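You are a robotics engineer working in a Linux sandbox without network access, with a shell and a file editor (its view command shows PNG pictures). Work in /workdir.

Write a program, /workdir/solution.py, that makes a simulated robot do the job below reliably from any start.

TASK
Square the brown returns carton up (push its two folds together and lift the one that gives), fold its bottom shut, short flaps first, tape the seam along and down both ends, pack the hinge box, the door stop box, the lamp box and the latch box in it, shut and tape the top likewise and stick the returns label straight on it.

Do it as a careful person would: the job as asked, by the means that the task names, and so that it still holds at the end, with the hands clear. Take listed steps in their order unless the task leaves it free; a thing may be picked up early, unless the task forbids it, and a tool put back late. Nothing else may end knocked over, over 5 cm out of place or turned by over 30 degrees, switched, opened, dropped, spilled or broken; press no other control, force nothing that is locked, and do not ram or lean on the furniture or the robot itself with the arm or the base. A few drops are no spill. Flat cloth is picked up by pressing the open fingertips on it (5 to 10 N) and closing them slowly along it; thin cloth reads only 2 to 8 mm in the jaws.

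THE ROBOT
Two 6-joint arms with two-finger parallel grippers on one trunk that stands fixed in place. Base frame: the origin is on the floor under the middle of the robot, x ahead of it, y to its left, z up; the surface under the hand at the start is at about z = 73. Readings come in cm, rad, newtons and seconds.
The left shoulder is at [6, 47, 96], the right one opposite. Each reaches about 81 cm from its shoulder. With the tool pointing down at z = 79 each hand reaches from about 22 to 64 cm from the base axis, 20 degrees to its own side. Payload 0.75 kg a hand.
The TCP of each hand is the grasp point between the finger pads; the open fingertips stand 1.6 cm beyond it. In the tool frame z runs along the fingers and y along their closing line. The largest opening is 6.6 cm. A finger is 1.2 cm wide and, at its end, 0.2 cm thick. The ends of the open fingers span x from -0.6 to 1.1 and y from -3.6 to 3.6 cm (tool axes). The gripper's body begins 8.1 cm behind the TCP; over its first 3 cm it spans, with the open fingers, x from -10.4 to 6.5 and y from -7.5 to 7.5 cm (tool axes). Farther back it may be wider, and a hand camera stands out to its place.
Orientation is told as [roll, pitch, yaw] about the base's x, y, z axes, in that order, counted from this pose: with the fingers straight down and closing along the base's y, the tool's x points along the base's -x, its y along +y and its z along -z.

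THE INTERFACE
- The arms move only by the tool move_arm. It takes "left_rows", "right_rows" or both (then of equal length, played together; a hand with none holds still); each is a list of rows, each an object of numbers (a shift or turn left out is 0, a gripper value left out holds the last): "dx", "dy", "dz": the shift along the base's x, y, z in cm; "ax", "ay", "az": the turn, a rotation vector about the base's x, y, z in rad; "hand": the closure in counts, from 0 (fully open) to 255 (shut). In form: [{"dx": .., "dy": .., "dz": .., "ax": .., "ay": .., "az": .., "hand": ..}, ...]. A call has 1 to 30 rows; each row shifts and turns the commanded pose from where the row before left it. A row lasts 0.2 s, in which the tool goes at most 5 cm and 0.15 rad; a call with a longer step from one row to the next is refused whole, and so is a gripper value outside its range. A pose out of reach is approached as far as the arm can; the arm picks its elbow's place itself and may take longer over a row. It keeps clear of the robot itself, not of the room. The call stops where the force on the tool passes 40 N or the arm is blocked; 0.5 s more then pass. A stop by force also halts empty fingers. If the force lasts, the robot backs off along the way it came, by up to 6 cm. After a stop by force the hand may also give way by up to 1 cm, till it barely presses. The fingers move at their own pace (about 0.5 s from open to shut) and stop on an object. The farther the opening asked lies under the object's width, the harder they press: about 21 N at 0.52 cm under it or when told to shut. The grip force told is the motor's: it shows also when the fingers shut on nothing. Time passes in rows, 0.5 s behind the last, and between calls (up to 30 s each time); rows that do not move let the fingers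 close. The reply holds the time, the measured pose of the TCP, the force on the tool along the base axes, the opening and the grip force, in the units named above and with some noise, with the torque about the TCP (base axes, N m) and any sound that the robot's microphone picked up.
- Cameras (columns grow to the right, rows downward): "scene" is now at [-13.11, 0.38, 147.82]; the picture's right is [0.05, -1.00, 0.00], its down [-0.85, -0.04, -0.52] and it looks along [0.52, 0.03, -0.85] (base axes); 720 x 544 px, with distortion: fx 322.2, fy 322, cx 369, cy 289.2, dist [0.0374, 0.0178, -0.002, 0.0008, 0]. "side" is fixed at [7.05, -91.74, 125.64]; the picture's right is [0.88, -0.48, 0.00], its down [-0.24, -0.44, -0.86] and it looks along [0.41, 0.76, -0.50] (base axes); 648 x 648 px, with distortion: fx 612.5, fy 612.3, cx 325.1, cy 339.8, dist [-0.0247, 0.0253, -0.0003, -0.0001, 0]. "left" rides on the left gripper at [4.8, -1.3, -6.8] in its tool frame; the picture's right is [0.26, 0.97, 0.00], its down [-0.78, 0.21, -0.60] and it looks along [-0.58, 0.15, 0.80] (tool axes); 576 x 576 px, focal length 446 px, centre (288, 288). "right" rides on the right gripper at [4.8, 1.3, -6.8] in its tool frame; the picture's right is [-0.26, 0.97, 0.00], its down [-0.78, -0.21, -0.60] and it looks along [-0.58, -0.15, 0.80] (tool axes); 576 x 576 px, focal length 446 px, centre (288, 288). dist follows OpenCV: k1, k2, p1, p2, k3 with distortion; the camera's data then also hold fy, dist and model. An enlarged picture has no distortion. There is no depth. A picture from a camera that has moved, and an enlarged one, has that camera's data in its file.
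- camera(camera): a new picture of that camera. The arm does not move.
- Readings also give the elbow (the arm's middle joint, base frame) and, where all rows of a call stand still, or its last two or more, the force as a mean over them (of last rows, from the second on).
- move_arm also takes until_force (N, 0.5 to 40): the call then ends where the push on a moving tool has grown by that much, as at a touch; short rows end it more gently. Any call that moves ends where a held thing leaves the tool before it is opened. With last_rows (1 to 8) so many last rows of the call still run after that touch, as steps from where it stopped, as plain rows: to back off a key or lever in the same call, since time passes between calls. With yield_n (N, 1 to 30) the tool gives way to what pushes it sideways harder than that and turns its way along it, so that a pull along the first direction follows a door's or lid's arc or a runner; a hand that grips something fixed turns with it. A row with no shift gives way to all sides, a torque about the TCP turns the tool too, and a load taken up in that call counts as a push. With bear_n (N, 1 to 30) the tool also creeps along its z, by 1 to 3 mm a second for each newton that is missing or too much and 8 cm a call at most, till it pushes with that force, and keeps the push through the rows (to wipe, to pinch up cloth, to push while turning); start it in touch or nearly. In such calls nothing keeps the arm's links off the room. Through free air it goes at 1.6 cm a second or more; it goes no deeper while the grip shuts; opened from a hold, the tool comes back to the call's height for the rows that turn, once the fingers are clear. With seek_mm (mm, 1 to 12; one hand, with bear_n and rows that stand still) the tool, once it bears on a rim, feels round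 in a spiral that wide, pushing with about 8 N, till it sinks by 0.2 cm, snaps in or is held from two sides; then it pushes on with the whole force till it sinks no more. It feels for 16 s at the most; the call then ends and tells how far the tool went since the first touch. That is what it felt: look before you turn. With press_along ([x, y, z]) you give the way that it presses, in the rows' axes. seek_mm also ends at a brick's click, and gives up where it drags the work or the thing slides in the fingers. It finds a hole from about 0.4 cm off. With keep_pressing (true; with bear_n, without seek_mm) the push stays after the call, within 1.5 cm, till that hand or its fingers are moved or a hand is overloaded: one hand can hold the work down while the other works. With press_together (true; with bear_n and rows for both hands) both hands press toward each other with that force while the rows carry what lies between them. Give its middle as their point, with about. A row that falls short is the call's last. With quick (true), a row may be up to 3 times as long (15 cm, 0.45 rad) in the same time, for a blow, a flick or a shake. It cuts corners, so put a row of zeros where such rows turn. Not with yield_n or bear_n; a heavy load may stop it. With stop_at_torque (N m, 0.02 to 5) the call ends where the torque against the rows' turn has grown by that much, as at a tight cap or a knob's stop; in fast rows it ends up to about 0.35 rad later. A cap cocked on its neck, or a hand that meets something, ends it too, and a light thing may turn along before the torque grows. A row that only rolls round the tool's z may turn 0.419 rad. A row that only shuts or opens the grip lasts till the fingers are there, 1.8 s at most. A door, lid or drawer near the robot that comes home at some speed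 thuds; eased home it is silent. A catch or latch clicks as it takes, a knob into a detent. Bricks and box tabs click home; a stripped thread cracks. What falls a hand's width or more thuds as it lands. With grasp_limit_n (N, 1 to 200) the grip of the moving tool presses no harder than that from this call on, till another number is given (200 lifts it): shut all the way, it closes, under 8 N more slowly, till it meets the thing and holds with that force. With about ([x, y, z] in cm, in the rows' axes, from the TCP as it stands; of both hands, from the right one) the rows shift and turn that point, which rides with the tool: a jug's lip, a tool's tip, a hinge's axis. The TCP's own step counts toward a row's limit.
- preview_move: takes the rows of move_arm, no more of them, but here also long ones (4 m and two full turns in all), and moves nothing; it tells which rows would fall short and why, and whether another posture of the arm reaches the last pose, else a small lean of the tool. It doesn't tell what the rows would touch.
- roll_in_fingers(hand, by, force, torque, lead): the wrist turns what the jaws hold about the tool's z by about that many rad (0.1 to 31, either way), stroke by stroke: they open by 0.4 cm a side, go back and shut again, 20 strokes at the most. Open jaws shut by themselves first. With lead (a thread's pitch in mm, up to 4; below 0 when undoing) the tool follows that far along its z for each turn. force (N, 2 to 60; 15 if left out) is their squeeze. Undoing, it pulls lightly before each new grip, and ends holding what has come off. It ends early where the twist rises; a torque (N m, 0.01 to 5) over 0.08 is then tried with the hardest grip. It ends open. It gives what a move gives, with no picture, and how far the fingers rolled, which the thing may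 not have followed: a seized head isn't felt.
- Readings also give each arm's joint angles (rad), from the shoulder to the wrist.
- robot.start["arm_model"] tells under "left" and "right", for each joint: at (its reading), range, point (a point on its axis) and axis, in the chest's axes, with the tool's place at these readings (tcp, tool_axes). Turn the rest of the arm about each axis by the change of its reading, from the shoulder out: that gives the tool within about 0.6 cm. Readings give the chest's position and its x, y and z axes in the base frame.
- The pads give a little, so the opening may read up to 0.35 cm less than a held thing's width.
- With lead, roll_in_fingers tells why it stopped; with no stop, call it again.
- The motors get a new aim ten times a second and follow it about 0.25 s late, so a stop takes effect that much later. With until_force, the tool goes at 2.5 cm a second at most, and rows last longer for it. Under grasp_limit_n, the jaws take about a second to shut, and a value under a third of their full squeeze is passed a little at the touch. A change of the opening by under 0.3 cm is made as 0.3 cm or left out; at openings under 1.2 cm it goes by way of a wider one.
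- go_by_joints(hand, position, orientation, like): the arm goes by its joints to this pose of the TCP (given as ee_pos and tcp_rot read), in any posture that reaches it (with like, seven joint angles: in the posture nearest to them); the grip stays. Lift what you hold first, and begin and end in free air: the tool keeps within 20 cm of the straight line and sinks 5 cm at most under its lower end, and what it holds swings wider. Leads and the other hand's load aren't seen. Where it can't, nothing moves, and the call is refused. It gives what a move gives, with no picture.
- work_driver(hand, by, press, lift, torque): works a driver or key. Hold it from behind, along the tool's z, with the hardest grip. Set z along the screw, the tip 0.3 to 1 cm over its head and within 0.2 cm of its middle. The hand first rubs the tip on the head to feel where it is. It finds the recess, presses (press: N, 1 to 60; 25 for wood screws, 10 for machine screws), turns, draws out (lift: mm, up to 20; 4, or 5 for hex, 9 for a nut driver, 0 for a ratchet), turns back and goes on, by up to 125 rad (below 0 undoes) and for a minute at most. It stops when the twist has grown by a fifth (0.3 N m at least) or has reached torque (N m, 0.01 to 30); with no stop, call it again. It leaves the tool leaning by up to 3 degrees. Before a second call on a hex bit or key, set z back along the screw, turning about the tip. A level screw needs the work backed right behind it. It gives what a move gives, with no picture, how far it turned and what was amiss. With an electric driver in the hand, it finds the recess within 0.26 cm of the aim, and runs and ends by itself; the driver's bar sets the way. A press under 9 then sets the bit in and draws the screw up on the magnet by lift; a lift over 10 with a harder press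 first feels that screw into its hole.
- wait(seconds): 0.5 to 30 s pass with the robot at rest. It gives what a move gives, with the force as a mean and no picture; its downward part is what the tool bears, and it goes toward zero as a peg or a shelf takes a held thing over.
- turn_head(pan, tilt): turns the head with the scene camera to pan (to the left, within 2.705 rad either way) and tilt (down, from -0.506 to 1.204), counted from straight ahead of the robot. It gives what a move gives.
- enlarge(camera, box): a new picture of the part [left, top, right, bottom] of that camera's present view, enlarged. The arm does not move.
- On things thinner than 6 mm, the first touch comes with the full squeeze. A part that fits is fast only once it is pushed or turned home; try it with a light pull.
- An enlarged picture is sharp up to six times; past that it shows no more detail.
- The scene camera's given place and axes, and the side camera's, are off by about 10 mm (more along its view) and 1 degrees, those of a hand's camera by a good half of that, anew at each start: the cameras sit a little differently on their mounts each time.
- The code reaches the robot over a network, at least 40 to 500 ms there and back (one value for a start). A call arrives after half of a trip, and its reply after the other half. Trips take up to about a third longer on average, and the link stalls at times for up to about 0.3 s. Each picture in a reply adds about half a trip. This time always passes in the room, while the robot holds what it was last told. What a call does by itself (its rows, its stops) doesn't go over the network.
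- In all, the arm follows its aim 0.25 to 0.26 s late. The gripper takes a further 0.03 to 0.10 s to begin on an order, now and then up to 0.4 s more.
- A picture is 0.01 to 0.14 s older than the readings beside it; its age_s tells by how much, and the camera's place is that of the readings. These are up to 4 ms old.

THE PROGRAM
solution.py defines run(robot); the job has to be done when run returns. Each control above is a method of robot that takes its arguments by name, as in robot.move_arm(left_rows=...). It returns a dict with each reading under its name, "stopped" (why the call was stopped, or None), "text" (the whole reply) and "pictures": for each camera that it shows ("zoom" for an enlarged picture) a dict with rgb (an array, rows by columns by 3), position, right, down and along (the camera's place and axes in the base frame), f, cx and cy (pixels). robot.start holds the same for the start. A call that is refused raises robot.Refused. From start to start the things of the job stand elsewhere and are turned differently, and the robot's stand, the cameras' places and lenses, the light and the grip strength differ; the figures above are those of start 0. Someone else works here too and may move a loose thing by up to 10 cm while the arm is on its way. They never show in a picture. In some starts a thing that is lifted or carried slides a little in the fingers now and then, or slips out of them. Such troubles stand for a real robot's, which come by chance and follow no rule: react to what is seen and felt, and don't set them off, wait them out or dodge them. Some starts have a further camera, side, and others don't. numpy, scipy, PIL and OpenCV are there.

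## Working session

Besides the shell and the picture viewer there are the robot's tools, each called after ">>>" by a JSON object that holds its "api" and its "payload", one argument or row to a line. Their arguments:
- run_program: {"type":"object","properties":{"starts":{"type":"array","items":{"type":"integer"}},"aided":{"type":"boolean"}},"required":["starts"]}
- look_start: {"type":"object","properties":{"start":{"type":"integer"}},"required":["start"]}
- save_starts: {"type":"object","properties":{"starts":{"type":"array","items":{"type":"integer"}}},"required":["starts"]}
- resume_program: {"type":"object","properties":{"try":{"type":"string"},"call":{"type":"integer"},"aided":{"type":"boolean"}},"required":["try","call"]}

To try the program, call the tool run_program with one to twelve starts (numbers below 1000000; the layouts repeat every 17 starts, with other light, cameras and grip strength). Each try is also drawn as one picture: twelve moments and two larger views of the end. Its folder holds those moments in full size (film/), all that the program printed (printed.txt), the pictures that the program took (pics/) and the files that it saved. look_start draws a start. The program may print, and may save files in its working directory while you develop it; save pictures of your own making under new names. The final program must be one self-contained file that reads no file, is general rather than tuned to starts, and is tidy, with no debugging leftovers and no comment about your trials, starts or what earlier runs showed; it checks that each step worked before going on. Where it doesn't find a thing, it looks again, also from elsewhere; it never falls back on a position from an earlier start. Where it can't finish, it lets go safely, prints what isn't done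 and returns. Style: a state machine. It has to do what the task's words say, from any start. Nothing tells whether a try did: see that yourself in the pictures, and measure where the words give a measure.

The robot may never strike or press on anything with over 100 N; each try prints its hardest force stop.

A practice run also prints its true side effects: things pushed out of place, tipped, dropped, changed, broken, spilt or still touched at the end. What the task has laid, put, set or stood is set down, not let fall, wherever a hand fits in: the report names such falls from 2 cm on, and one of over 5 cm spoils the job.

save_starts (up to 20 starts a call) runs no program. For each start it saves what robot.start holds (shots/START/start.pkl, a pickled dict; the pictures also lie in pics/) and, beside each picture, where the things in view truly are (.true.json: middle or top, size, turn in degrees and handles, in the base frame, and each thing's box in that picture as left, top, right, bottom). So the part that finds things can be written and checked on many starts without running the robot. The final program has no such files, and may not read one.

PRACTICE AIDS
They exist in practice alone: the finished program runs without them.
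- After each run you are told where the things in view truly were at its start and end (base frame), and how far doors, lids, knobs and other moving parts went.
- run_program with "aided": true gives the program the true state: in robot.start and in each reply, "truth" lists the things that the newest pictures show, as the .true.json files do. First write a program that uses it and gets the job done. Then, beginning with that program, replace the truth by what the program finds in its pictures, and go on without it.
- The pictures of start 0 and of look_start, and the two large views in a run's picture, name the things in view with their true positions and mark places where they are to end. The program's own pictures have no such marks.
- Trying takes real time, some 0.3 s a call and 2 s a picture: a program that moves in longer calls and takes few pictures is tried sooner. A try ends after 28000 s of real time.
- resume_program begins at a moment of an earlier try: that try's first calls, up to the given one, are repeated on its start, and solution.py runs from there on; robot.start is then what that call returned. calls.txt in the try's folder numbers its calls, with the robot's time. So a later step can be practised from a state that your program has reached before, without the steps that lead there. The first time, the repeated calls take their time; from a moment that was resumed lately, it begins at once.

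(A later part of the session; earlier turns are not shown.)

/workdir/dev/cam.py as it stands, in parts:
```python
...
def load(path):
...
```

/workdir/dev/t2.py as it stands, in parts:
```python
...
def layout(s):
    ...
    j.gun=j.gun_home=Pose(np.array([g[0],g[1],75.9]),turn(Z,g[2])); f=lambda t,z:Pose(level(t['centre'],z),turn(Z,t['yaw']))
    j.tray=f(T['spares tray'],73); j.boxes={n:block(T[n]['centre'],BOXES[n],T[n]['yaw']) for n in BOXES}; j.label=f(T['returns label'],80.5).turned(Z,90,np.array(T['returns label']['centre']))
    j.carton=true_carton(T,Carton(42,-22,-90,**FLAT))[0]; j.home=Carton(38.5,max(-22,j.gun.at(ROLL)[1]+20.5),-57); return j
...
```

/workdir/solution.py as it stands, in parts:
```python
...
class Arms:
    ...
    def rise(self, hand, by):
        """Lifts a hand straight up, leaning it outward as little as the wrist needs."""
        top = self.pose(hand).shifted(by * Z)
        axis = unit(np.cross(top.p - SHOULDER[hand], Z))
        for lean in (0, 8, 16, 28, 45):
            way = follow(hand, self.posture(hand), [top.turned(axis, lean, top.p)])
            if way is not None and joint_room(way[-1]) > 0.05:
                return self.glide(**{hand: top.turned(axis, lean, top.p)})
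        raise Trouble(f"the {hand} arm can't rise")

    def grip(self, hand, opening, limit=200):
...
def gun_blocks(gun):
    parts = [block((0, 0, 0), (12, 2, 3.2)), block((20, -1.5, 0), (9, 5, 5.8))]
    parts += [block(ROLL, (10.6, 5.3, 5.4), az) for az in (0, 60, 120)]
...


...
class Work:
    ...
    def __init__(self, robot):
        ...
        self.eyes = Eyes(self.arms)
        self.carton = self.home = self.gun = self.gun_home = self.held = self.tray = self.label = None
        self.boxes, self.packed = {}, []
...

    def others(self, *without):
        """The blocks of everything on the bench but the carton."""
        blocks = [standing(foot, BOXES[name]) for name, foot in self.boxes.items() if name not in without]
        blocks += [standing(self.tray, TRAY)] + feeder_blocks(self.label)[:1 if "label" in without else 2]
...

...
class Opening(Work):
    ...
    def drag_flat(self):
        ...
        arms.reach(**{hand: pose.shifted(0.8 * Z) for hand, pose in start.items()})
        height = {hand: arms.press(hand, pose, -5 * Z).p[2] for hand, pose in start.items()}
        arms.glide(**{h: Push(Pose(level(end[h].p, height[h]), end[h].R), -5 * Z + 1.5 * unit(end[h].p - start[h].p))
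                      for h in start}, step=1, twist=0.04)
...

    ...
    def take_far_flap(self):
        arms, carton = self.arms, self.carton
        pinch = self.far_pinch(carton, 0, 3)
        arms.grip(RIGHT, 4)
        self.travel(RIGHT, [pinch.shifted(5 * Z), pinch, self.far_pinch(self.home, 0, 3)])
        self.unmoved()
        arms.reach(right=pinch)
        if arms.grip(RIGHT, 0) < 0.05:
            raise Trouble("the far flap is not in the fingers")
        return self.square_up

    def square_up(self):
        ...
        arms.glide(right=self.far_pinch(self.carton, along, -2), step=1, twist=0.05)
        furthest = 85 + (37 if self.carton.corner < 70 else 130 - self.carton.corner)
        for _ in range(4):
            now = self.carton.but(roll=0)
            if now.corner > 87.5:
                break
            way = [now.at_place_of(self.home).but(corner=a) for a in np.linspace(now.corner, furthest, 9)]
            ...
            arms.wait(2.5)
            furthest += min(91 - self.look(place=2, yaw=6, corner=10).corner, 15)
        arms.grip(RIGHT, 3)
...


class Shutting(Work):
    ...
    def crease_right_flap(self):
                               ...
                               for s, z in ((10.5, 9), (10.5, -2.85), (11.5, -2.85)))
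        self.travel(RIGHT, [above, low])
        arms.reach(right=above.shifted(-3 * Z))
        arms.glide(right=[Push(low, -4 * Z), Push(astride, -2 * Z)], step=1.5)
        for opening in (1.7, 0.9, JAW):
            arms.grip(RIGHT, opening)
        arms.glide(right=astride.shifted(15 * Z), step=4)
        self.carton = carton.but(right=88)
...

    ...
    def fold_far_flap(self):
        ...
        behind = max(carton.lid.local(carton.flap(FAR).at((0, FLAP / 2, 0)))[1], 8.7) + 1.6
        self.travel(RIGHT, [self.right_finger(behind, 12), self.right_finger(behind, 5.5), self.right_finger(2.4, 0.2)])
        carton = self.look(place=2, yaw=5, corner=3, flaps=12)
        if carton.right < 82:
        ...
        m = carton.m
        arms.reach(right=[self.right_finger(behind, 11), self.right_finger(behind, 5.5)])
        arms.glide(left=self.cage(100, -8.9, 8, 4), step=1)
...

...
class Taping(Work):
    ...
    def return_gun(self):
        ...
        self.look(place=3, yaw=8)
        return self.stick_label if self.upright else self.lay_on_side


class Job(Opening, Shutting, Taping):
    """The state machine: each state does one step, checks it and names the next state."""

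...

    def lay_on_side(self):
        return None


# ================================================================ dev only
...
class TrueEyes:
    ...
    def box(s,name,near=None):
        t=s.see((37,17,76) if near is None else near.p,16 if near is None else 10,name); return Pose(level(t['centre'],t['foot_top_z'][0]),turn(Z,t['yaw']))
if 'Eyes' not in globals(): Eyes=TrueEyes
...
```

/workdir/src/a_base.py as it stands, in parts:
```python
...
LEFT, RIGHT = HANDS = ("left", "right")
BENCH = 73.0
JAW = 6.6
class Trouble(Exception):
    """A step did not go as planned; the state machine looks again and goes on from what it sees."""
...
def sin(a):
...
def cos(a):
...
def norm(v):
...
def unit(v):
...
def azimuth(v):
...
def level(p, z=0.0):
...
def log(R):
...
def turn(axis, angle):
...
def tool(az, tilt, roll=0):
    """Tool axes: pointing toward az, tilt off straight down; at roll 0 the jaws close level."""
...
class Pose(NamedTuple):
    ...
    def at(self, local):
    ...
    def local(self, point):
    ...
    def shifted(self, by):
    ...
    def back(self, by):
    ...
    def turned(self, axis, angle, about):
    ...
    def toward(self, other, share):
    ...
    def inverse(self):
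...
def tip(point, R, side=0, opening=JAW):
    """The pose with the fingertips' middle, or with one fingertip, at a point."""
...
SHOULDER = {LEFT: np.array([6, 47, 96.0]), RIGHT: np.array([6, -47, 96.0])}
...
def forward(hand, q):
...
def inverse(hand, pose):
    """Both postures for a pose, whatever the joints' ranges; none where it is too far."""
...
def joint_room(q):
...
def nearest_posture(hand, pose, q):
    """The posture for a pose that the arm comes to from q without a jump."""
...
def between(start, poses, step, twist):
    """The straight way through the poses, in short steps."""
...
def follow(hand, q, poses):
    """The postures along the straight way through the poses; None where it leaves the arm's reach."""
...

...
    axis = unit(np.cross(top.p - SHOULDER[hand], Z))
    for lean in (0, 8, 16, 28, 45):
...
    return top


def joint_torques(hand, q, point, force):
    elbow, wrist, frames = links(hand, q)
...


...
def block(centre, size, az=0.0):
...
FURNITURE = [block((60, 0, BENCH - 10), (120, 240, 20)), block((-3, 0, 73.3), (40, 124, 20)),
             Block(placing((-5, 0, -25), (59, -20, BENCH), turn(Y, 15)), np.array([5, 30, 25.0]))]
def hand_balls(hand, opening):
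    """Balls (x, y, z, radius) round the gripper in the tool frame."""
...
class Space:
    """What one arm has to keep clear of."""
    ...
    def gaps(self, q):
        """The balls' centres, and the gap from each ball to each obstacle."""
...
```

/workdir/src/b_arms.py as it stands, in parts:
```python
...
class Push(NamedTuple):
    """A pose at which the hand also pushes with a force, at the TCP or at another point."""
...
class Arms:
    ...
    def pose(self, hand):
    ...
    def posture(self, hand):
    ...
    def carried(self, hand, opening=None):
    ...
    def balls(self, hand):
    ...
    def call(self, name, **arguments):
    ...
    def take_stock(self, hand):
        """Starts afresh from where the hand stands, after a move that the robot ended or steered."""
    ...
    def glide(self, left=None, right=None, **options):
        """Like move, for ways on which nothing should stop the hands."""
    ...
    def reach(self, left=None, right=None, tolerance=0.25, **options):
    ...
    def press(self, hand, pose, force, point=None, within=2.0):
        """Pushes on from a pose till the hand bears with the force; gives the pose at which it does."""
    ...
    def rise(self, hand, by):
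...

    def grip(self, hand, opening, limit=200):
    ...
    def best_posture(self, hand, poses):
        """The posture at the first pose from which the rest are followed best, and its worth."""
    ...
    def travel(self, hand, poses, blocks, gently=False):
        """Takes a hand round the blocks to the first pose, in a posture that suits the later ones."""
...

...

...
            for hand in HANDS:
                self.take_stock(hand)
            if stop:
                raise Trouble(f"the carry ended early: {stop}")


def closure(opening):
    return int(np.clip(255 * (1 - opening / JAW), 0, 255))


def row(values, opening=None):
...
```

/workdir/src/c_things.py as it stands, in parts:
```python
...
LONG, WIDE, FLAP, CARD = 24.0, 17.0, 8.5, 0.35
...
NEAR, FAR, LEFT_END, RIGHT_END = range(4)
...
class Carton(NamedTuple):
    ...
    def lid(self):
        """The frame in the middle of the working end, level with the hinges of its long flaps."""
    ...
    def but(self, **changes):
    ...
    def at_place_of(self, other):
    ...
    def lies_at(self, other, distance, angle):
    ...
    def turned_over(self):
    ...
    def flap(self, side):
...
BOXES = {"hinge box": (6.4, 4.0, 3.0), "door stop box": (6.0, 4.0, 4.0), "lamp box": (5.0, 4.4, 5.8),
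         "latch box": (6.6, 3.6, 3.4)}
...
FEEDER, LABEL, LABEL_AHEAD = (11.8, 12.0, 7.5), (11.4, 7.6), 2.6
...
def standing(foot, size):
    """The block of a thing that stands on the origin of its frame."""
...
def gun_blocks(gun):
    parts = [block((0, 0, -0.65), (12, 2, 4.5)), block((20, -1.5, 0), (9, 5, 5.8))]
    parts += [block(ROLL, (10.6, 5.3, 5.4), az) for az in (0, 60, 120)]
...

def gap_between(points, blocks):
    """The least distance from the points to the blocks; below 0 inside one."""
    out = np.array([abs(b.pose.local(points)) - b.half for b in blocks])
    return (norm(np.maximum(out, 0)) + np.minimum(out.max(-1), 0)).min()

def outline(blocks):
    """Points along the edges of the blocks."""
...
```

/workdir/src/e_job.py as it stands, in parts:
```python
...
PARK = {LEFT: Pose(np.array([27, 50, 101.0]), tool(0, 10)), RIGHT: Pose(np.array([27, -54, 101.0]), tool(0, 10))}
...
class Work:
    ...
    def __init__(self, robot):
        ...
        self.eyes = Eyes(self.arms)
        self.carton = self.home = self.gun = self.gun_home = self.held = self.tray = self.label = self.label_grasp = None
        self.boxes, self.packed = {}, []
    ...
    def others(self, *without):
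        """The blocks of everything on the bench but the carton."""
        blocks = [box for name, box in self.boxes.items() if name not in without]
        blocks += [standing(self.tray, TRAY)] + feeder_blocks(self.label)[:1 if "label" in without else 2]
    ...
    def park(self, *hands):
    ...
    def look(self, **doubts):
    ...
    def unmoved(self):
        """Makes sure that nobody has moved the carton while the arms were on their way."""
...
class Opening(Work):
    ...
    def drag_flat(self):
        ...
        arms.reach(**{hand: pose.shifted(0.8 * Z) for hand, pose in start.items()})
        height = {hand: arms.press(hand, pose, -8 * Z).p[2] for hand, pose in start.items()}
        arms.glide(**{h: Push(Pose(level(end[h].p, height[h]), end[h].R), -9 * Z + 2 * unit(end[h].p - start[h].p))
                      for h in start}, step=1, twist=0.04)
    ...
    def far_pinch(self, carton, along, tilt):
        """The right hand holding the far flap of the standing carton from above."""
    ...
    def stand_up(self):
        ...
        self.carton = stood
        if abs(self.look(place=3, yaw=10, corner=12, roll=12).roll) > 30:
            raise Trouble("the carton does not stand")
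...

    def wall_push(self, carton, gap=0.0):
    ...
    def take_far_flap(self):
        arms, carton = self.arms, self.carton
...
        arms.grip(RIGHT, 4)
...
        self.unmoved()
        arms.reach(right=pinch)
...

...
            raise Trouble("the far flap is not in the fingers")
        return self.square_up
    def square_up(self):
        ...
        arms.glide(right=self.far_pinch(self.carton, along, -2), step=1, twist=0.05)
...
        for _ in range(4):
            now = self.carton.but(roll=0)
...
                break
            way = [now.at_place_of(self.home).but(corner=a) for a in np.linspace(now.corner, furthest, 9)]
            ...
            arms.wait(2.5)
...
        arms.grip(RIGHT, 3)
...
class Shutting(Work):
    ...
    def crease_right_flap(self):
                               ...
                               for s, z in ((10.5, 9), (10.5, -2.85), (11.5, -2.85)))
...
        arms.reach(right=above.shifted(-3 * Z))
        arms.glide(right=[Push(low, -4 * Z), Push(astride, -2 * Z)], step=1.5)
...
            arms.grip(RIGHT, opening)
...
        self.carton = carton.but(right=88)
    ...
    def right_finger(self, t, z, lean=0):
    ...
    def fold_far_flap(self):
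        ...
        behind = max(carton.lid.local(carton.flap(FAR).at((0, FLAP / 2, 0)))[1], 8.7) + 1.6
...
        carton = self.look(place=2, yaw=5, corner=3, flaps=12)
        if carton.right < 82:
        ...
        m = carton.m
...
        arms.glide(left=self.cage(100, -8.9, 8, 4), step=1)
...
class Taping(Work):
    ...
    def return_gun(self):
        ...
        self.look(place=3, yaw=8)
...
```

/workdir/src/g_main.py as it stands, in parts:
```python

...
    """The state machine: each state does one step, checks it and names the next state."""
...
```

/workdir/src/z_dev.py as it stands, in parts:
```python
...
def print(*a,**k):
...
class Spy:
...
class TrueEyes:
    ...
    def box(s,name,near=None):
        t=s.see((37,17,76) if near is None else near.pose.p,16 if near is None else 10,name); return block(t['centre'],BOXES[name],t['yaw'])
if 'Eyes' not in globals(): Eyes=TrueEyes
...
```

View /workdir/v/a.png

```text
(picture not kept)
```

```bash
cd /workdir; python3 - <<'E'
import re
def sub(f,a,b,n=1):
    s=open(f).read(); assert a in s,(f,a); open(f,'w').write(s.replace(a,b) if n==0 else s.replace(a,b,n))
J='src/e_job.py'; C='src/c_things.py'
sub(C,'''def gap_between(points, blocks):
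    """The least distance, seen from above, from the points to upright blocks; below 0 inside one."""
    out = np.array([abs(b.pose.local(points)) - b.half for b in blocks])[..., :2]
''','''def gap_between(points, blocks):
    """The least distance from the points to the blocks; below 0 inside one."""
    out = np.array([abs(b.pose.local(points)) - b.half for b in blocks])
''')
sub(C,"block((0, 0, 0), (12, 2, 3.2))","block((0, 0, -0.65), (12, 2, 4.5))")
sub(J,"[standing(foot, BOXES[name]) for name, foot in self.boxes.items() if name not in without]","[box for name, box in self.boxes.items() if name not in without]")
sub(J,"arms.press(hand, pose, -5 * Z).p[2]","arms.press(hand, pose, -8 * Z).p[2]")
sub(J,"-5 * Z + 1.5 * unit(end[h].p - start[h].p)","-9 * Z + 2 * unit(end[h].p - start[h].p)")
sub(J,'''        if abs(self.look(place=3, yaw=10, corner=12, roll=12).roll) > 30:
            raise Trouble("the carton does not stand")
        return self.square_up
''','''        if abs(self.look(place=3, yaw=10, corner=12, roll=12).roll) > 30:
            raise Trouble("the carton does not stand")
        arms.grip(RIGHT, 2.5)
        arms.reach(right=self.far_pinch(self.look(place=2, yaw=5, corner=6, roll=8, flaps=10), 2, -3), step=1)
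        return self.pinch_far_flap
''')
sub(J,'''        pinch = self.far_pinch(carton, 0, 3)
        arms.grip(RIGHT, 4)
        self.travel(RIGHT, [pinch.shifted(5 * Z), pinch, self.far_pinch(self.home, 0, 3)])
        self.unmoved()
        arms.reach(right=pinch)
        if arms.grip(RIGHT, 0) < 0.05:
''','''        pinch = self.far_pinch(carton, 2, 3)
        arms.grip(RIGHT, 4)
        self.travel(RIGHT, [raised(RIGHT, pinch, 5), pinch, self.far_pinch(carton.at_place_of(self.home), 2, 0)])
        self.unmoved()
        arms.reach(right=pinch)
        return self.pinch_far_flap

    def pinch_far_flap(self):
        if self.arms.grip(RIGHT, 0) < 0.05:
''')
sub(J,'''            if now.corner > 87.5:
                break''','''            if now.corner > 90 or self.upright:
                break''')
sub(J,"furthest = 85 + (37 if self.carton.corner < 70 else 130 - self.carton.corner)","furthest = 130 if self.carton.corner < 70 else 140")
sub(J,'furthest += min(91 - self.look(place=2, yaw=6, corner=10).corner, 15)','furthest += min(94 - self.look(place=2, yaw=6, corner=10).corner, 15)')
sub(J,'''        self.travel(RIGHT, [self.right_finger(behind, 12), self.right_finger(behind, 5.5), self.right_finger(2.4, 0.2)])
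''','''        self.travel(RIGHT, [self.right_finger(behind + 2, 6), self.right_finger(2.4, 0.2)])
''')
sub(J,"arms.reach(right=[self.right_finger(behind, 11), self.right_finger(behind, 5.5)])","arms.reach(right=self.right_finger(behind, 5.5))")
sub(J,"self.travel(RIGHT, [above, low])","self.travel(RIGHT, [raised(RIGHT, above, 0), low])")
sub(J,"arms.glide(right=astride.shifted(15 * Z), step=4)","arms.glide(right=astride.shifted(9 * Z), step=3)")
sub(J,"for opening in (1.7, 0.9, JAW):","for opening in (1.7, 1.3, JAW):")
sub(J,"return self.stick_label if self.upright else self.lay_on_side","return self.peel_label if self.upright else self.lay_on_side")
sub('src/b_arms.py','''        """Lifts a hand straight up, leaning it outward as little as the wrist needs."""
        top = self.pose(hand).shifted(by * Z)
        axis = unit(np.cross(top.p - SHOULDER[hand], Z))
        for lean in (0, 8, 16, 28, 45):
            way = follow(hand, self.posture(hand), [top.turned(axis, lean, top.p)])
            if way is not None and joint_room(way[-1]) > 0.05:
                return self.glide(**{hand: top.turned(axis, lean, top.p)})
        raise Trouble(f"the {hand} arm can't rise")
''','''        self.glide(**{hand: raised(hand, self.pose(hand), by, self.posture(hand))})
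''')
sub('src/a_base.py','''def joint_torques(''','''def raised(hand, pose, by, q=None):
    """A pose lifted straight up, and leant outward as little as the wrist needs (coming from q, if given)."""
    top = pose.shifted(by * Z)
    axis = unit(np.cross(top.p - SHOULDER[hand], Z))
    for lean in (0, 8, 16, 28, 45):
        leant = top.turned(axis, lean, top.p)
        ways = [follow(hand, start, [leant]) for start in (inverse(hand, leant) if q is None else [q])]
        if any(way is not None and joint_room(way[-1]) > 0.05 for way in ways):
            return leant
    return top


def joint_torques(''')
sub('src/z_dev.py',"return Pose(level(t['centre'],t['foot_top_z'][0]),turn(Z,t['yaw']))","return block(t['centre'],BOXES[name],t['yaw'])")
sub('src/z_dev.py',"t=s.see((37,17,76) if near is None else near.p,16 if near is None else 10,name)","t=s.see((37,17,76) if near is None else near.pose.p,16 if near is None else 10,name)")
sub('dev/t2.py',"j.boxes={n:f(T[n],73.4) for n in BOXES}","j.boxes={n:block(T[n]['centre'],BOXES[n],T[n]['yaw']) for n in BOXES}")
E
cat > src/f_job.py <<'E'


SQUEEZE = Pose(np.array([0, -3.5, -6.0]), np.eye(3))


class Turning(Work):
    """Turns the taped carton over in two quarter turns."""

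    def end_hold(self, hand, twist, gap=0.0):
        """A hand's fingertips square on its end wall, in the frame between the two hands."""
        sign, az = (-1, 0) if hand == LEFT else (1, 180)
        return tip(sign * (LONG / 2 + CARD + gap) * X, turn(X, twist) @ tool(az, 86))

    def quarter_turn(self, lying):
        start, end = self.carton.lid @ SQUEEZE, lying.lid @ SQUEEZE
        return [start] + [start.toward(end, f).shifted(6 * Z) for f in np.linspace(0, 1, 7)] + [end]

    def best_twist(self, hand, way):
        """The room that a hand has on the way in its best twist, and that twist."""
        blocks, best = self.others(), (-99, 0)
        for twist in (30, 0, 60, -30, 90, -60, 120, 210, 180, 240):
            poses = [way[0] @ self.end_hold(hand, twist, 3)] + [f @ self.end_hold(hand, twist) for f in way]
            best = max(best, (self.arms.room(hand, poses + [poses[-1].back(3)], blocks, 4), twist))
            if best[0] > 1.5:
                break
        return best

    def turning_room(self, lying):
        way = self.quarter_turn(lying)
        rim = way[0].local(outline(self.carton.blocks()))
        room = gap_between(np.concatenate([f.at(rim) for f in way[1:]]), self.others() + FURNITURE[1:])
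        for more in (lambda: self.best_twist(RIGHT, way), lambda: self.best_twist(LEFT, way),
                     lambda: self.best_lift(lying.turned_over())):
            if room > -0.8:
                room = min(room, more()[0])
        return room

    def lay_on_side(self):
        """Both hands take the carton between them and lay it down with its open end toward the robot."""
        arms, carton = self.arms, self.look(place=5, yaw=10)
        places = [carton.but(x=x, y=self.home.y + aside, yaw=yaw, roll=-90)
                  for x in (45, 47, 43) for aside in (0, 3, -3, 6) for yaw in (-66, -75, -84)]
        lying = self.best("turn the carton", places, self.turning_room,
                          lambda c: 0.06 * (abs(c.x - 45) + abs(c.y - self.home.y)) + 0.02 * abs(c.yaw + 66), 1.5)
        way = self.quarter_turn(lying)
        twist = {hand: self.best_twist(hand, way)[1] for hand in HANDS}
        for hand in HANDS:
            arms.grip(hand, 4)
            self.travel(hand, [way[0] @ self.end_hold(hand, twist[hand], 3)]
                        + [f @ self.end_hold(hand, twist[hand]) for f in way])
        self.unmoved()
        way = self.quarter_turn(lying)
        arms.reach(**{hand: way[0] @ self.end_hold(hand, twist[hand], 0.8) for hand in HANDS})
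        arms.carry_between([way[0]] * 9, 7)
        if abs(norm(arms.pose(LEFT).p - arms.pose(RIGHT).p) - LONG - 2 * CARD - 3.2) > 1.8:
            raise Trouble("the carton is not between the hands")
        arms.carry_between(way[:1] + between(way[0], way[1:-1], 0.8, 0.09), 7)
        self.carton = lying.turned_over()
        down = Pose(level(arms.middle(), way[-1].p[2] - 0.7), way[-1].R)
        arms.carry_between([Pose(arms.middle(), down.R).toward(down, f) for f in np.linspace(0, 1, 12)], 7)
        arms.glide(**{hand: arms.pose(hand).back(4) for hand in HANDS})
        self.park()
        return self.set_upright

    def lift_by_flap(self, carton, skew, roll):
        """The right hand's way from before the upper flap of the lying carton to where it has stood the carton up."""
        def edge(c):
            return Pose(c.flap(FAR).at((0, FLAP / 2, 0)), c.pose.R)

        start, end = edge(carton), edge(carton.but(roll=0, far=0).at_place_of(self.home))
        pinch = tip(start.p + 2.6 * carton.m, tool(carton.yaw + 90 + skew, 90, roll))
        held = start.inverse() @ pinch.turned(carton.e, -15, pinch.p)
        hang = [start.toward(end, f).shifted((2 + 3.5 * sin(180 * f)) * Z) @ held for f in np.linspace(0.15, 1, 7)]
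        return [(start @ held).back(5), start @ held] + hang + [end @ held]

    def best_lift(self, carton):
        blocks, best = self.others(), (-99, None)
        for skew, roll in itertools.product((-15, -30, 0, -45), (-90, 90)):
            way = self.lift_by_flap(carton, skew, roll)
            best = max(best, (self.arms.room(RIGHT, way, blocks, 4) - 1, way), key=lambda b: b[0])
            if best[0] > 1.5:
                break
        return best

    def set_upright(self):
        """Pinches the upper flap, lets the carton hang by it and sets it down with its open end up."""
        arms, carton = self.arms, self.look(place=5, yaw=10, roll=15, flaps=10)
        if abs(carton.roll - 90) > 20:
            raise Trouble("the carton does not lie on its side")
        room, way = self.best_lift(carton)
        if room < -1.8:
            raise Trouble("there is no room to stand the carton up")
        arms.grip(RIGHT, 4)
        self.travel(RIGHT, way)
        self.unmoved()
        arms.reach(right=way[1])
        if arms.grip(RIGHT, 0) < 0.05:
            raise Trouble("the upper flap is not in the fingers")
        arms.glide(right=way[2:-1], step=1.5, twist=0.07)
        arms.reach(right=way[-1], step=0.7)
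        self.carton, self.upright = carton.but(roll=0).at_place_of(self.home), True
        arms.grip(RIGHT, 4)
        arms.rise(RIGHT, 6)
        self.park(RIGHT)
        if abs(self.look(place=4, yaw=10, roll=10, flaps=15).roll) > 10:
            raise Trouble("the carton does not stand upright")
        return self.pack


SLOTS = ((-6.2, 1, 28), (-6.4, -1, 28), (0.5, 1, 5), (0.7, -1, 5))
SLOT_ROLL, BOX_GRIP = 16, 10


class Packing(Work):
    """Packs the boxes with the right hand; the left one brings them within its reach."""

    @property
    def due(self):
        return next(name for name in BOXES if name not in self.packed)

    def box_grasp(self, box, flip, tilt):
        foot = box.pose.p[2] - box.half[2]
        up = max(2.4 if foot < BENCH + 0.2 else 2.9, 2 * box.half[2] - 1.8)
        return Pose(level(box.pose.p, foot + up), tool(azimuth(box.pose.R[:, 0]) + flip, tilt))

    def grasp_room(self, hand, grasp):
        blocks = self.others(self.due) + self.carton.blocks()
        return self.arms.room(hand, [grasp.shifted(8 * Z), grasp], blocks, self.box_opening())

    def box_opening(self):
        return min(2 * self.boxes[self.due].half[1] + 2, JAW)

    def right_grasp(self, box):
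        """The room for the right hand's better grasp of a box, and that grasp."""
        grasps = [self.box_grasp(box, flip, SLOTS[len(self.packed)][2]) for flip in (0, 180)]
        return max(((self.grasp_room(RIGHT, grasp), grasp) for grasp in grasps), key=lambda b: b[0])

    def pack(self):
        if len(self.packed) == len(BOXES):
            self.park()
            return self.fold_short_flaps
        if not self.look(place=3, yaw=8, flaps=8).lies_at(self.home, 3.5, 10):
            return self.take_far_flap
        box = self.boxes[self.due] = self.eyes.box(self.due, self.boxes[self.due])
        return self.stow if self.right_grasp(box)[0] > 0.5 else self.hand_over

    def pick_box(self, hand, grasp, later):
        arms, name = self.arms, self.due
        box = self.boxes[name]
        arms.grip(hand, self.box_opening())
        self.travel(hand, [grasp.shifted(8 * Z), grasp] + later)
        if norm(self.eyes.box(name, box).pose.p - box.pose.p) > 0.8:
            raise Trouble(f"the {name} has been moved")
        arms.reach(**{hand: grasp.shifted(3.5 * Z)})
        arms.reach(**{hand: grasp}, step=1)
        if abs(arms.grip(hand, 0, BOX_GRIP) - 2 * box.half[1] + 0.15) > 0.5:
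            raise Trouble(f"the {name} is not in the fingers")
        arms.load[hand] = np.array([[*grasp.local(box.pose.p), 3.5]])
        arms.glide(**{hand: grasp.shifted(8 * Z)}, step=1.5)

    def put_box(self, hand, pose, gap):
        arms = self.arms
        if arms.opening(hand) < 2 * self.boxes[self.due].half[1] - 0.7:
            raise Trouble(f"the {self.due} has slipped out")
        arms.reach(**{hand: pose.shifted(Z)}, step=1.2)
        arms.glide(**{hand: Push(pose, -2 * Z)}, step=0.4)
        arms.grip(hand, arms.opening(hand) + gap)
        arms.load[hand] = np.zeros((0, 4))

    def hand_over(self):
        """The left hand sets the box down between the tray and the carton."""
        arms, name = self.arms, self.due
        box = self.boxes[name]
        grasp = self.best(f"take the {name}", [self.box_grasp(box, flip, tilt) for tilt in (12, 0, 25)
                                               for flip in (0, 180)], lambda g: self.grasp_room(LEFT, g), enough=1)
        held, blocks = box.pose.inverse() @ grasp, self.others(name) + self.carton.blocks()
        facing = azimuth(held.R[:, 1]) - 90
        spots = [block((x, y, BENCH + box.half[2]), 2 * box.half, az - facing)
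                 for x in np.arange(32, 48, 2.5) for y in np.arange(-9, 12, 2.5) for az in (-60, -85, -40)]
        spots = [spot for spot in spots if gap_between(outline([spot]), blocks) > 1.5]
        spot = self.best(f"set the {name} down", spots, lambda s: min(
            self.grasp_room(LEFT, s.pose @ held), self.right_grasp(s)[0]),
            lambda s: 0.03 * norm(s.pose.p[:2] - (34, 0)), 1.5)
        put = spot.pose @ held
        self.pick_box(LEFT, grasp, [put.shifted(8 * Z)] * 0)
        self.travel(LEFT, [put.shifted(7 * Z), put], name, gently=True)
        self.put_box(LEFT, put, 2)
        self.boxes[name] = spot
        arms.glide(left=put.shifted(8 * Z))
        self.park(LEFT)
        return self.pack

    def way_in(self, box, grasp):
        """The right hand's way down between the flaps: it leans, so that its body stays in the middle."""
        carton, (along, side, tilt) = self.carton, SLOTS[len(self.packed)]
        R = turn(carton.e, side * SLOT_ROLL) @ tool(carton.yaw + 180, tilt)
        up = grasp.p[2] - box.pose.p[2] + box.half[2]
        height = BENCH + 2 * CARD + up * cos(SLOT_ROLL) + box.half[1] * sin(SLOT_ROLL)
        seat = Pose(level(carton.pose.p + along * carton.e + 9.4 * (R[:, 2] @ carton.m) * carton.m, height), R)
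        edges = np.array([carton.flap(f).at((0, FLAP / 2, 0)) for f in (NEAR, FAR)]).mean(0)
        off = (edges - carton.pose.p) @ carton.m
        low, high = np.sort([seat.at((3, y, -8.1))[2] for y in (-7.5, 7.5)])
        steps = ((0, BENCH + 22 + up - height), (0.8, edges[2] + 1.2 - low), (0.8, edges[2] - 1.3 - low),
                 (-0.8, edges[2] + 1 - high), (-0.8, edges[2] - 1.3 - high))
        return [seat.shifted((off + side * aside) * carton.m + rise * Z) for aside, rise in steps] + [seat]

    def stow(self):
        arms, name = self.arms, self.due
        box = self.boxes[name]
        grasp = self.right_grasp(box)[1]
        self.pick_box(RIGHT, grasp, [])
        self.travel(RIGHT, self.way_in(box, grasp), name, gently=True)
        self.look(place=3, yaw=8, flaps=6)
        way = self.way_in(box, grasp)
        arms.reach(right=way[0])
        arms.glide(right=way[1:-1], step=1.2)
        self.put_box(RIGHT, way[-1], 1.3)
        arms.glide(right=way[-2::-1], step=1.5)
        self.packed.append(name)
        del self.boxes[name]
        return self.pack


LABEL_ACROSS, LABEL_BITE = -4.3, 1.5
TOP = CARD / 2 + 0.1


class Labelling(Work):
    """Peels the label with the left hand, lays it on the near top flap and presses it on."""

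    def label_poses(self, skew, roll):
        """The left hand pinching the label's free edge on the feeder, and holding it over its place."""
        R = tool(0, 58, roll) @ turn(Y, skew)
        bite = (LABEL_BITE - LABEL[0] / 2) * X
        return self.label @ tip(bite, R), self.carton.lid @ tip(bite + (-0.3, LABEL_ACROSS, TOP + 1.2), R)

    def label_room(self, option):
        pinch, lay = self.label_poses(*option)
        blocks = self.others("label")
        return min(self.arms.room(LEFT, [pinch.back(4), pinch.back(2), pinch.shifted(12 * Z)], blocks + self.carton.blocks(), 3),
                   self.arms.room(LEFT, [lay.shifted(10 * Z), lay, lay.shifted(-5 * self.carton.e)], blocks, 0))

    def peel_label(self):
        arms = self.arms
        self.label = self.eyes.label(self.label)
        self.label_grasp = self.best("take the label", list(itertools.product((0, 15, -15, 30, -30), (90, -90))),
                                     self.label_room, lambda option: abs(option[0]) / 60, 1)
        pinch, _ = self.label_poses(*self.label_grasp)
        before = pinch.shifted(-4 * self.label.R[:, 0] + 1.5 * Z)
        arms.grip(LEFT, 3)
        self.travel(LEFT, [before, pinch, pinch.shifted(12 * Z)])
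        arms.reach(left=pinch.shifted(-2.5 * self.label.R[:, 0]))
        arms.reach(left=pinch, step=0.7)
        arms.grip(LEFT, 0)
        arms.glide(left=pinch.shifted(12 * Z), step=0.5)
        arms.load[LEFT] = np.array([[0, 0, 5, 4.5], [0, 0, 9, 4.5]])
        return self.lay_label

    def dab(self, s, t, z=0.0):
        return tip(self.carton.lid.at((s, LABEL_ACROSS + t, TOP + z)), tool(self.carton.yaw + 180, 8))

    def lay_label(self):
        """The right hand pins the label's far end down before the left one lets go of the near end."""
        arms = self.arms
        lay = self.label_poses(*self.label_grasp)[1]
        self.travel(LEFT, [lay.shifted(11 * Z), lay], "label", gently=True)
        e = self.look(place=3, yaw=8).e
        lay = self.label_poses(*self.label_grasp)[1]
        arms.reach(left=lay.shifted(9 * Z))
        arms.reach(left=lay, step=0.7)
        arms.load[LEFT] = np.zeros((0, 4))
        arms.grip(RIGHT, 0)
        self.travel(RIGHT, [self.dab(4, 0, 6), self.dab(4, 0)], "label")
        arms.reach(right=self.dab(4, 0, 1))
        arms.press(RIGHT, self.dab(4, 0), -7 * Z)
        arms.grip(LEFT, 1.7)
        arms.glide(left=lay.shifted(-5 * e + 0.5 * Z), step=0.5)
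        arms.glide(left=lay.shifted(-10 * e + 8 * Z))
        arms.glide(right=self.dab(4, 0, 2))
        self.park(LEFT)
        return self.press_label

    def press_label(self):
        """Dabs the label on: along its middle first, and then along both edges."""
        arms = self.arms
        for opening, stations in ((0, (2, 0, -2, -4.5)), (5.2, (-4.5, -2.2, 0, 2.2, 4.5))):
            arms.grip(RIGHT, opening)
            for s in stations:
                arms.glide(right=[self.dab(s, 0, 1.5), self.dab(s, 0, 0.5)], step=1.5)
                arms.press(RIGHT, self.dab(s, 0), -6 * Z)
                arms.glide(right=self.dab(s, 0, 1.5))
        arms.rise(RIGHT, 6)
        self.park()
        self.look(place=2, yaw=5)
        return None
E
python3 - <<'E'
def sub(f,a,b,n=1):
    s=open(f).read(); assert a in s,(f,a); open(f,'w').write(s.replace(a,b,n))
s=open('/workdir/src/b_arms.py').read()
i=s.index('    def carry_between'); j=s.index('\n\ndef closure')
s=s[:i]+'''    def middle(self):
        return (self.pose(LEFT).p + self.pose(RIGHT).p) / 2

    def carry_between(self, frames, force):
        """Both hands press toward each other while the point between them moves as the frames do."""
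        rows = [row(np.r_[b.p - a.p, log(b.R @ a.R.T)]) for a, b in zip(frames, frames[1:])]
        for i in range(0, len(rows), 30):
            stop = self.call("move_arm", left_rows=rows[i:i + 30], right_rows=rows[i:i + 30], bear_n=force,
                             press_together=True, about=(self.middle() - self.pose(RIGHT).p).tolist())
            for hand in HANDS:
                self.take_stock(hand)
            if stop:
                raise Trouble(f"the carry ended early: {stop}")
'''+s[j:]
open('/workdir/src/b_arms.py','w').write(s)
sub('/workdir/src/g_main.py','class Job(Opening, Shutting, Taping):','class Job(Opening, Shutting, Taping, Turning, Packing, Labelling):')
sub('/workdir/src/g_main.py','''
    def lay_on_side(self):
        return None
''','')
sub('/workdir/src/f_job.py','self.pick_box(LEFT, grasp, [put.shifted(8 * Z)] * 0)','self.pick_box(LEFT, grasp)')
sub('/workdir/src/f_job.py','self.pick_box(RIGHT, grasp, [])','self.pick_box(RIGHT, grasp)')
sub('/workdir/src/f_job.py','def pick_box(self, hand, grasp, later):','def pick_box(self, hand, grasp):')
sub('/workdir/src/f_job.py','[grasp.shifted(8 * Z), grasp] + later)','[grasp.shifted(8 * Z), grasp])')
sub('/workdir/src/e_job.py','self.held = self.tray = self.label = None','self.held = self.tray = self.label = self.label_grasp = None')
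E
cat > dev/t4.py <<'E'
# offline dry run of the whole state machine on an ideal kinematic robot: finds reach and planning gaps in all layouts
exec(open('/workdir/dev/t2.py').read().split("if __name__")[0])
class Kin:
    class Refused(Exception): pass
    def __init__(s,n):
        s.start=pickle.load(open(f'/workdir/shots/{n}/start.pkl','rb')); s.n=0; s.t=0
def dry(s,verbose=False,first='drag_flat',home=None):
    j=layout(s); a=j.arms; q={h:a.posture(h) for h in HANDS}; w={h:JAW for h in HANDS}; low=[99,'']; name=['']
    if home: j.home=home(j)
    a.pose=lambda h:forward(h,q[h]); a.posture=lambda h:q[h]; a.opening=lambda h:w[h]; a.heard=lambda:'rip'; a.wait=lambda *x:None
    def chk(h):
        r=Space(h,a.carried(h),FURNITURE+j.others('label',*( [j.due] if name[0] in('stow','hand_over') else []),*(['gun'] if 'gun' in name[0] else [])),a.balls(LEFT if h==RIGHT else RIGHT))
        g=r.gaps(q[h])[1]; g[:8,0]=9; g[len(hand_balls(h,1)):len(a.carried(h)),0]=9
        if g.min()<low[0]: low[:]=g.min(),f'{h[0]} ball{np.unravel_index(g.argmin(),g.shape)[0]} obst{np.unravel_index(g.argmin(),g.shape)[1]}/{g.shape[1]}'
        jr=joint_room(q[h])
        if jr<0 and abs(q[h][4])>.35: print('      joint',name[0],h,q[h].round(2).tolist())
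    def send(aims,grip,options):
        for i in range(len(next(iter(aims.values())))):
            for h in aims:
                n=nearest_posture(h,aims[h][i],q[h])
                if n is None: raise Trouble(f'{h} out of reach {aims[h][i].p}')
                q[h]=n
            for h in aims: chk(h)
        for h in aims: q[h]=nearest_posture(h,a.goal[h].pose,q[h])
    def swing(h,x): q[h]=x; a.goal[h]=Push(forward(h,x))
    def grip(h,o,limit=200):
        w[h]=o if o else 2*j.boxes[j.due].half[1] if limit<100 else 2 if name[0]=='fetch_gun' else .3; return w[h]
    def carry(frames,f):
        rel={h:frames[0].inverse()@a.pose(h) for h in HANDS}
        for h in HANDS: a.goal[h]=Push(frames[-1]@rel[h])
        send({h:[F@rel[h] for F in frames] for h in HANDS},{},{})
    a.send,a.swing,a.grip,a.carry_between=send,swing,grip,carry
    class E:
        def carton(s,g,**d): return g.but(corner=91) if name[0]=='square_up' and g.corner>80 else g.but(left=105,right=max(g.right,55)) if name[0]=='crease_right_flap' else g
        def gun(s,n): return n
        def held_gun(s,g): return g
        def box(s,n,near): return near
        def label(s,n): return n
        def __getattr__(s,n): return lambda *a,**k: True
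    j.eyes=E()
    for h in HANDS: swing(h,a.best_posture(h,[PARK[h]])[0])
    state=getattr(j,first); t0=time.time(); out=[]
    while state:
        name[0]=state.__name__; low[:]=99,''; t=time.time()
        try: state=state()
        except Trouble as e: out.append(f'{name[0]} FAILS: {e}'); state=None
        if verbose or low[0]<0 or time.time()-t>8: out.append(f'{name[0]} {low[0]:.1f} {low[1]} {time.time()-t:.0f}s')
    print(s,f'{time.time()-t0:.0f}s',' | '.join(out),flush=True)
if __name__=='__main__':
    for s in map(int,sys.argv[1:]): dry(s,os.environ.get('V'))
E
export OMP_NUM_THREADS=1; (V=1 timeout 500 python3 dev/t4.py 14 13 & V=1 timeout 500 python3 dev/t4.py 8 0; wait) 2>&1 | cut -c1-1500
```

```text
14 1s drag_flat 99.0  0s | open_up 1.6 l ball13 obst6/15 0s | push_out 3.2 r ball18 obst1/15 0s | push_out 99.0  0s | stand_up 2.2 r ball12 obst1/15 0s | pinch_far_flap 99.0  0s | square_up 6.1 l ball8 obst1/15 0s | fold_short_flaps 7.0 l ball18 obst1/15 0s | crease_right_flap 9.0 r ball0 obst0/15 0s | fold_far_flap FAILS: the right arm has no posture for [ 51. -11.  99.] | fold_far_flap 99.0  0s
8 2s drag_flat 2.2 l ball13 obst1/15 1s | drag_flat 99.0  0s | open_up 1.2 l ball18 obst8/15 0s | push_out 99.0  0s | stand_up 2.6 r ball17 obst1/15 0s | pinch_far_flap 99.0  0s | square_up 5.9 l ball8 obst1/15 0s | fold_short_flaps 7.0 l ball18 obst1/15 0s | crease_right_flap 9.0 r ball0 obst0/15 0s | fold_far_flap FAILS: the right arm has no posture for [51. -7. 99.] | fold_far_flap 99.0  0s
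13 1s drag_flat 5.4 r ball19 obst2/15 0s | drag_flat 3.6 l ball13 obst1/15 0s | drag_flat 99.0  0s | open_up 1.7 r ball3 obst13/15 0s | push_out 1.2 r ball18 obst1/15 0s | push_out 99.0  0s | stand_up 2.2 r ball12 obst1/15 0s | pinch_far_flap 99.0  0s | square_up 6.1 l ball8 obst1/15 0s | fold_short_flaps 7.0 l ball18 obst1/15 0s | crease_right_flap 9.0 r ball0 obst0/15 0s | fold_far_flap FAILS: the right arm has no posture for [ 51. -11.  99.] | fold_far_flap 99.0  0s
Traceback (most recent call last):
  File "/workdir/dev/t4.py", line 50, in <module>
    for s in map(int,sys.argv[1:]): dry(s,os.environ.get('V'))
                                    ~~~^^^^^^^^^^^^^^^^^^^^^^^
  File "/workdir/dev/t4.py", line 45, in dry
    try: state=state()
               ~~~~~^^
  File "<string>", line 812, in drag_flat
  File "<string>", line 463, in glide
  File "<string>", line 431, in move
  File "<string>", line 431, in <genexpr>
ValueError: cannot convert float NaN to integer
```

```bash
cd /workdir; cat > /tmp/t.py <<'E'
exec(open('/workdir/dev/t2.py').read().split("if __name__")[0])
for s in (14,8,16):
  j=layout(s); c=j.home.but(x=j.home.x+1.5,yaw=-54); print(c[:3])
  for ss,tilt,op,lean in itertools.product((-3.5,0),(18,30,40),(0,6.6),(0,)):
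    R=turn(c.e,lean)@tool(c.yaw+180,tilt); o=[]
    for t,z in((13.5,6),(11.5,5.5),(8.5,5.5),(2.4,.2)):
        P=tip(c.lid.at((ss,t,z)),R,1,op); o.append('%.0f/%.2f'%(norm(P.back(20).p-SHOULDER[RIGHT]),max([joint_room(q) for q in inverse(RIGHT,P)],default=-9)))
    print(ss,tilt,op,lean,o)
E
python3 /tmp/t.py; grep -a -A14 "== fold_short" runs/070_start13/log.txt | head -5
```

```text
(40.0, -22, -54)
-3.5 18 0 0 ['60/0.17', '58/0.49', '55/0.60', '48/0.84']
-3.5 18 6.6 0 ['63/-9.00', '61/-9.00', '58/0.46', '51/0.73']
-3.5 30 0 0 ['60/0.24', '58/0.49', '55/0.58', '47/0.80']
-3.5 30 6.6 0 ['63/-9.00', '61/-9.00', '58/0.47', '51/0.70']
-3.5 40 0 0 ['59/0.29', '57/0.46', '55/0.56', '47/0.76']
-3.5 40 6.6 0 ['63/-9.00', '61/-0.01', '58/0.44', '50/0.65']
0 18 0 0 ['60/0.10', '58/0.45', '56/0.57', '48/0.83']
0 18 6.6 0 ['63/-9.00', '61/-9.00', '59/0.42', '51/0.72']
0 30 0 0 ['60/0.12', '58/0.44', '55/0.53', '48/0.78']
0 30 6.6 0 ['63/-9.00', '61/-9.00', '58/0.43', '51/0.67']
0 40 0 0 ['60/0.14', '58/0.41', '55/0.50', '48/0.71']
0 40 6.6 0 ['63/-9.00', '61/-9.00', '58/0.40', '51/0.62']
(40.0, np.float64(-18.797131076214406), -54)
-3.5 18 0 0 ['62/-9.00', '60/0.25', '57/0.55', '49/0.78']
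-3.5 18 6.6 0 ['65/-9.00', '63/-9.00', '60/0.19', '52/0.66']
-3.5 30 0 0 ['61/-9.00', '59/0.33', '56/0.56', '49/0.75']
-3.5 30 6.6 0 ['64/-9.00', '62/-9.00', '59/0.29', '52/0.64']
-3.5 40 0 0 ['61/-9.00', '59/0.37', '56/0.54', '49/0.71']
-3.5 40 6.6 0 ['64/-9.00', '62/-9.00', '59/0.34', '52/0.61']
0 18 0 0 ['62/-9.00', '60/0.23', '57/0.53', '49/0.77']
0 18 6.6 0 ['65/-9.00', '63/-9.00', '60/0.17', '53/0.66']
0 30 0 0 ['62/-9.00', '60/0.27', '57/0.52', '49/0.74']
0 30 6.6 0 ['65/-9.00', '63/-9.00', '60/0.22', '52/0.63']
0 40 0 0 ['61/-9.00', '59/0.30', '57/0.50', '49/0.69']
0 40 6.6 0 ['64/-9.00', '62/-9.00', '60/0.25', '52/0.58']
(40.0, -22, -54)
-3.5 18 0 0 ['60/0.17', '58/0.49', '55/0.60', '48/0.84']
-3.5 18 6.6 0 ['63/-9.00', '61/-9.00', '58/0.46', '51/0.73']
-3.5 30 0 0 ['60/0.24', '58/0.49', '55/0.58', '47/0.80']
-3.5 30 6.6 0 ['63/-9.00', '61/-9.00', '58/0.47', '51/0.70']
-3.5 40 0 0 ['59/0.29', '57/0.46', '55/0.56', '47/0.76']
-3.5 40 6.6 0 ['63/-9.00', '61/-0.01', '58/0.44', '50/0.65']
0 18 0 0 ['60/0.10', '58/0.45', '56/0.57', '48/0.83']
0 18 6.6 0 ['63/-9.00', '61/-9.00', '59/0.42', '51/0.72']
0 30 0 0 ['60/0.12', '58/0.44', '55/0.53', '48/0.78']
0 30 6.6 0 ['63/-9.00', '61/-9.00', '58/0.43', '51/0.67']
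0 40 0 0 ['60/0.14', '58/0.41', '55/0.50', '48/0.71']
0 40 6.6 0 ['63/-9.00', '61/-9.00', '58/0.40', '51/0.62']
== fold_short_flaps n=106 t=159.6
    carton n=107 (39.2,-22.4) yaw -55 roll 0 th 84.7 N0 F-8 L0 R0 | 0 -1 -1 1 up 0.1
   n=108 t=161.6 l p[ 26.8  50.1 101. ] err[ 0.2 -0.1  0. ] P[0. 0. 0.] F[ 0.6 -0.9  0.4] w6.59
   n=109 t=162.7 r p[ 26.9 -54.  101. ] err[ 0.1 -0.   0. ] P[0. 0. 0.] F[ 1.4 -1.1  0.8] w6.59
   n=110 t=164.6 l p[ 43.8  30.2 103. ] err[ 0.1 -0.   0. ] P[0. 0. 0.] F[-4.4  3.8 -2.1] w6.59
```

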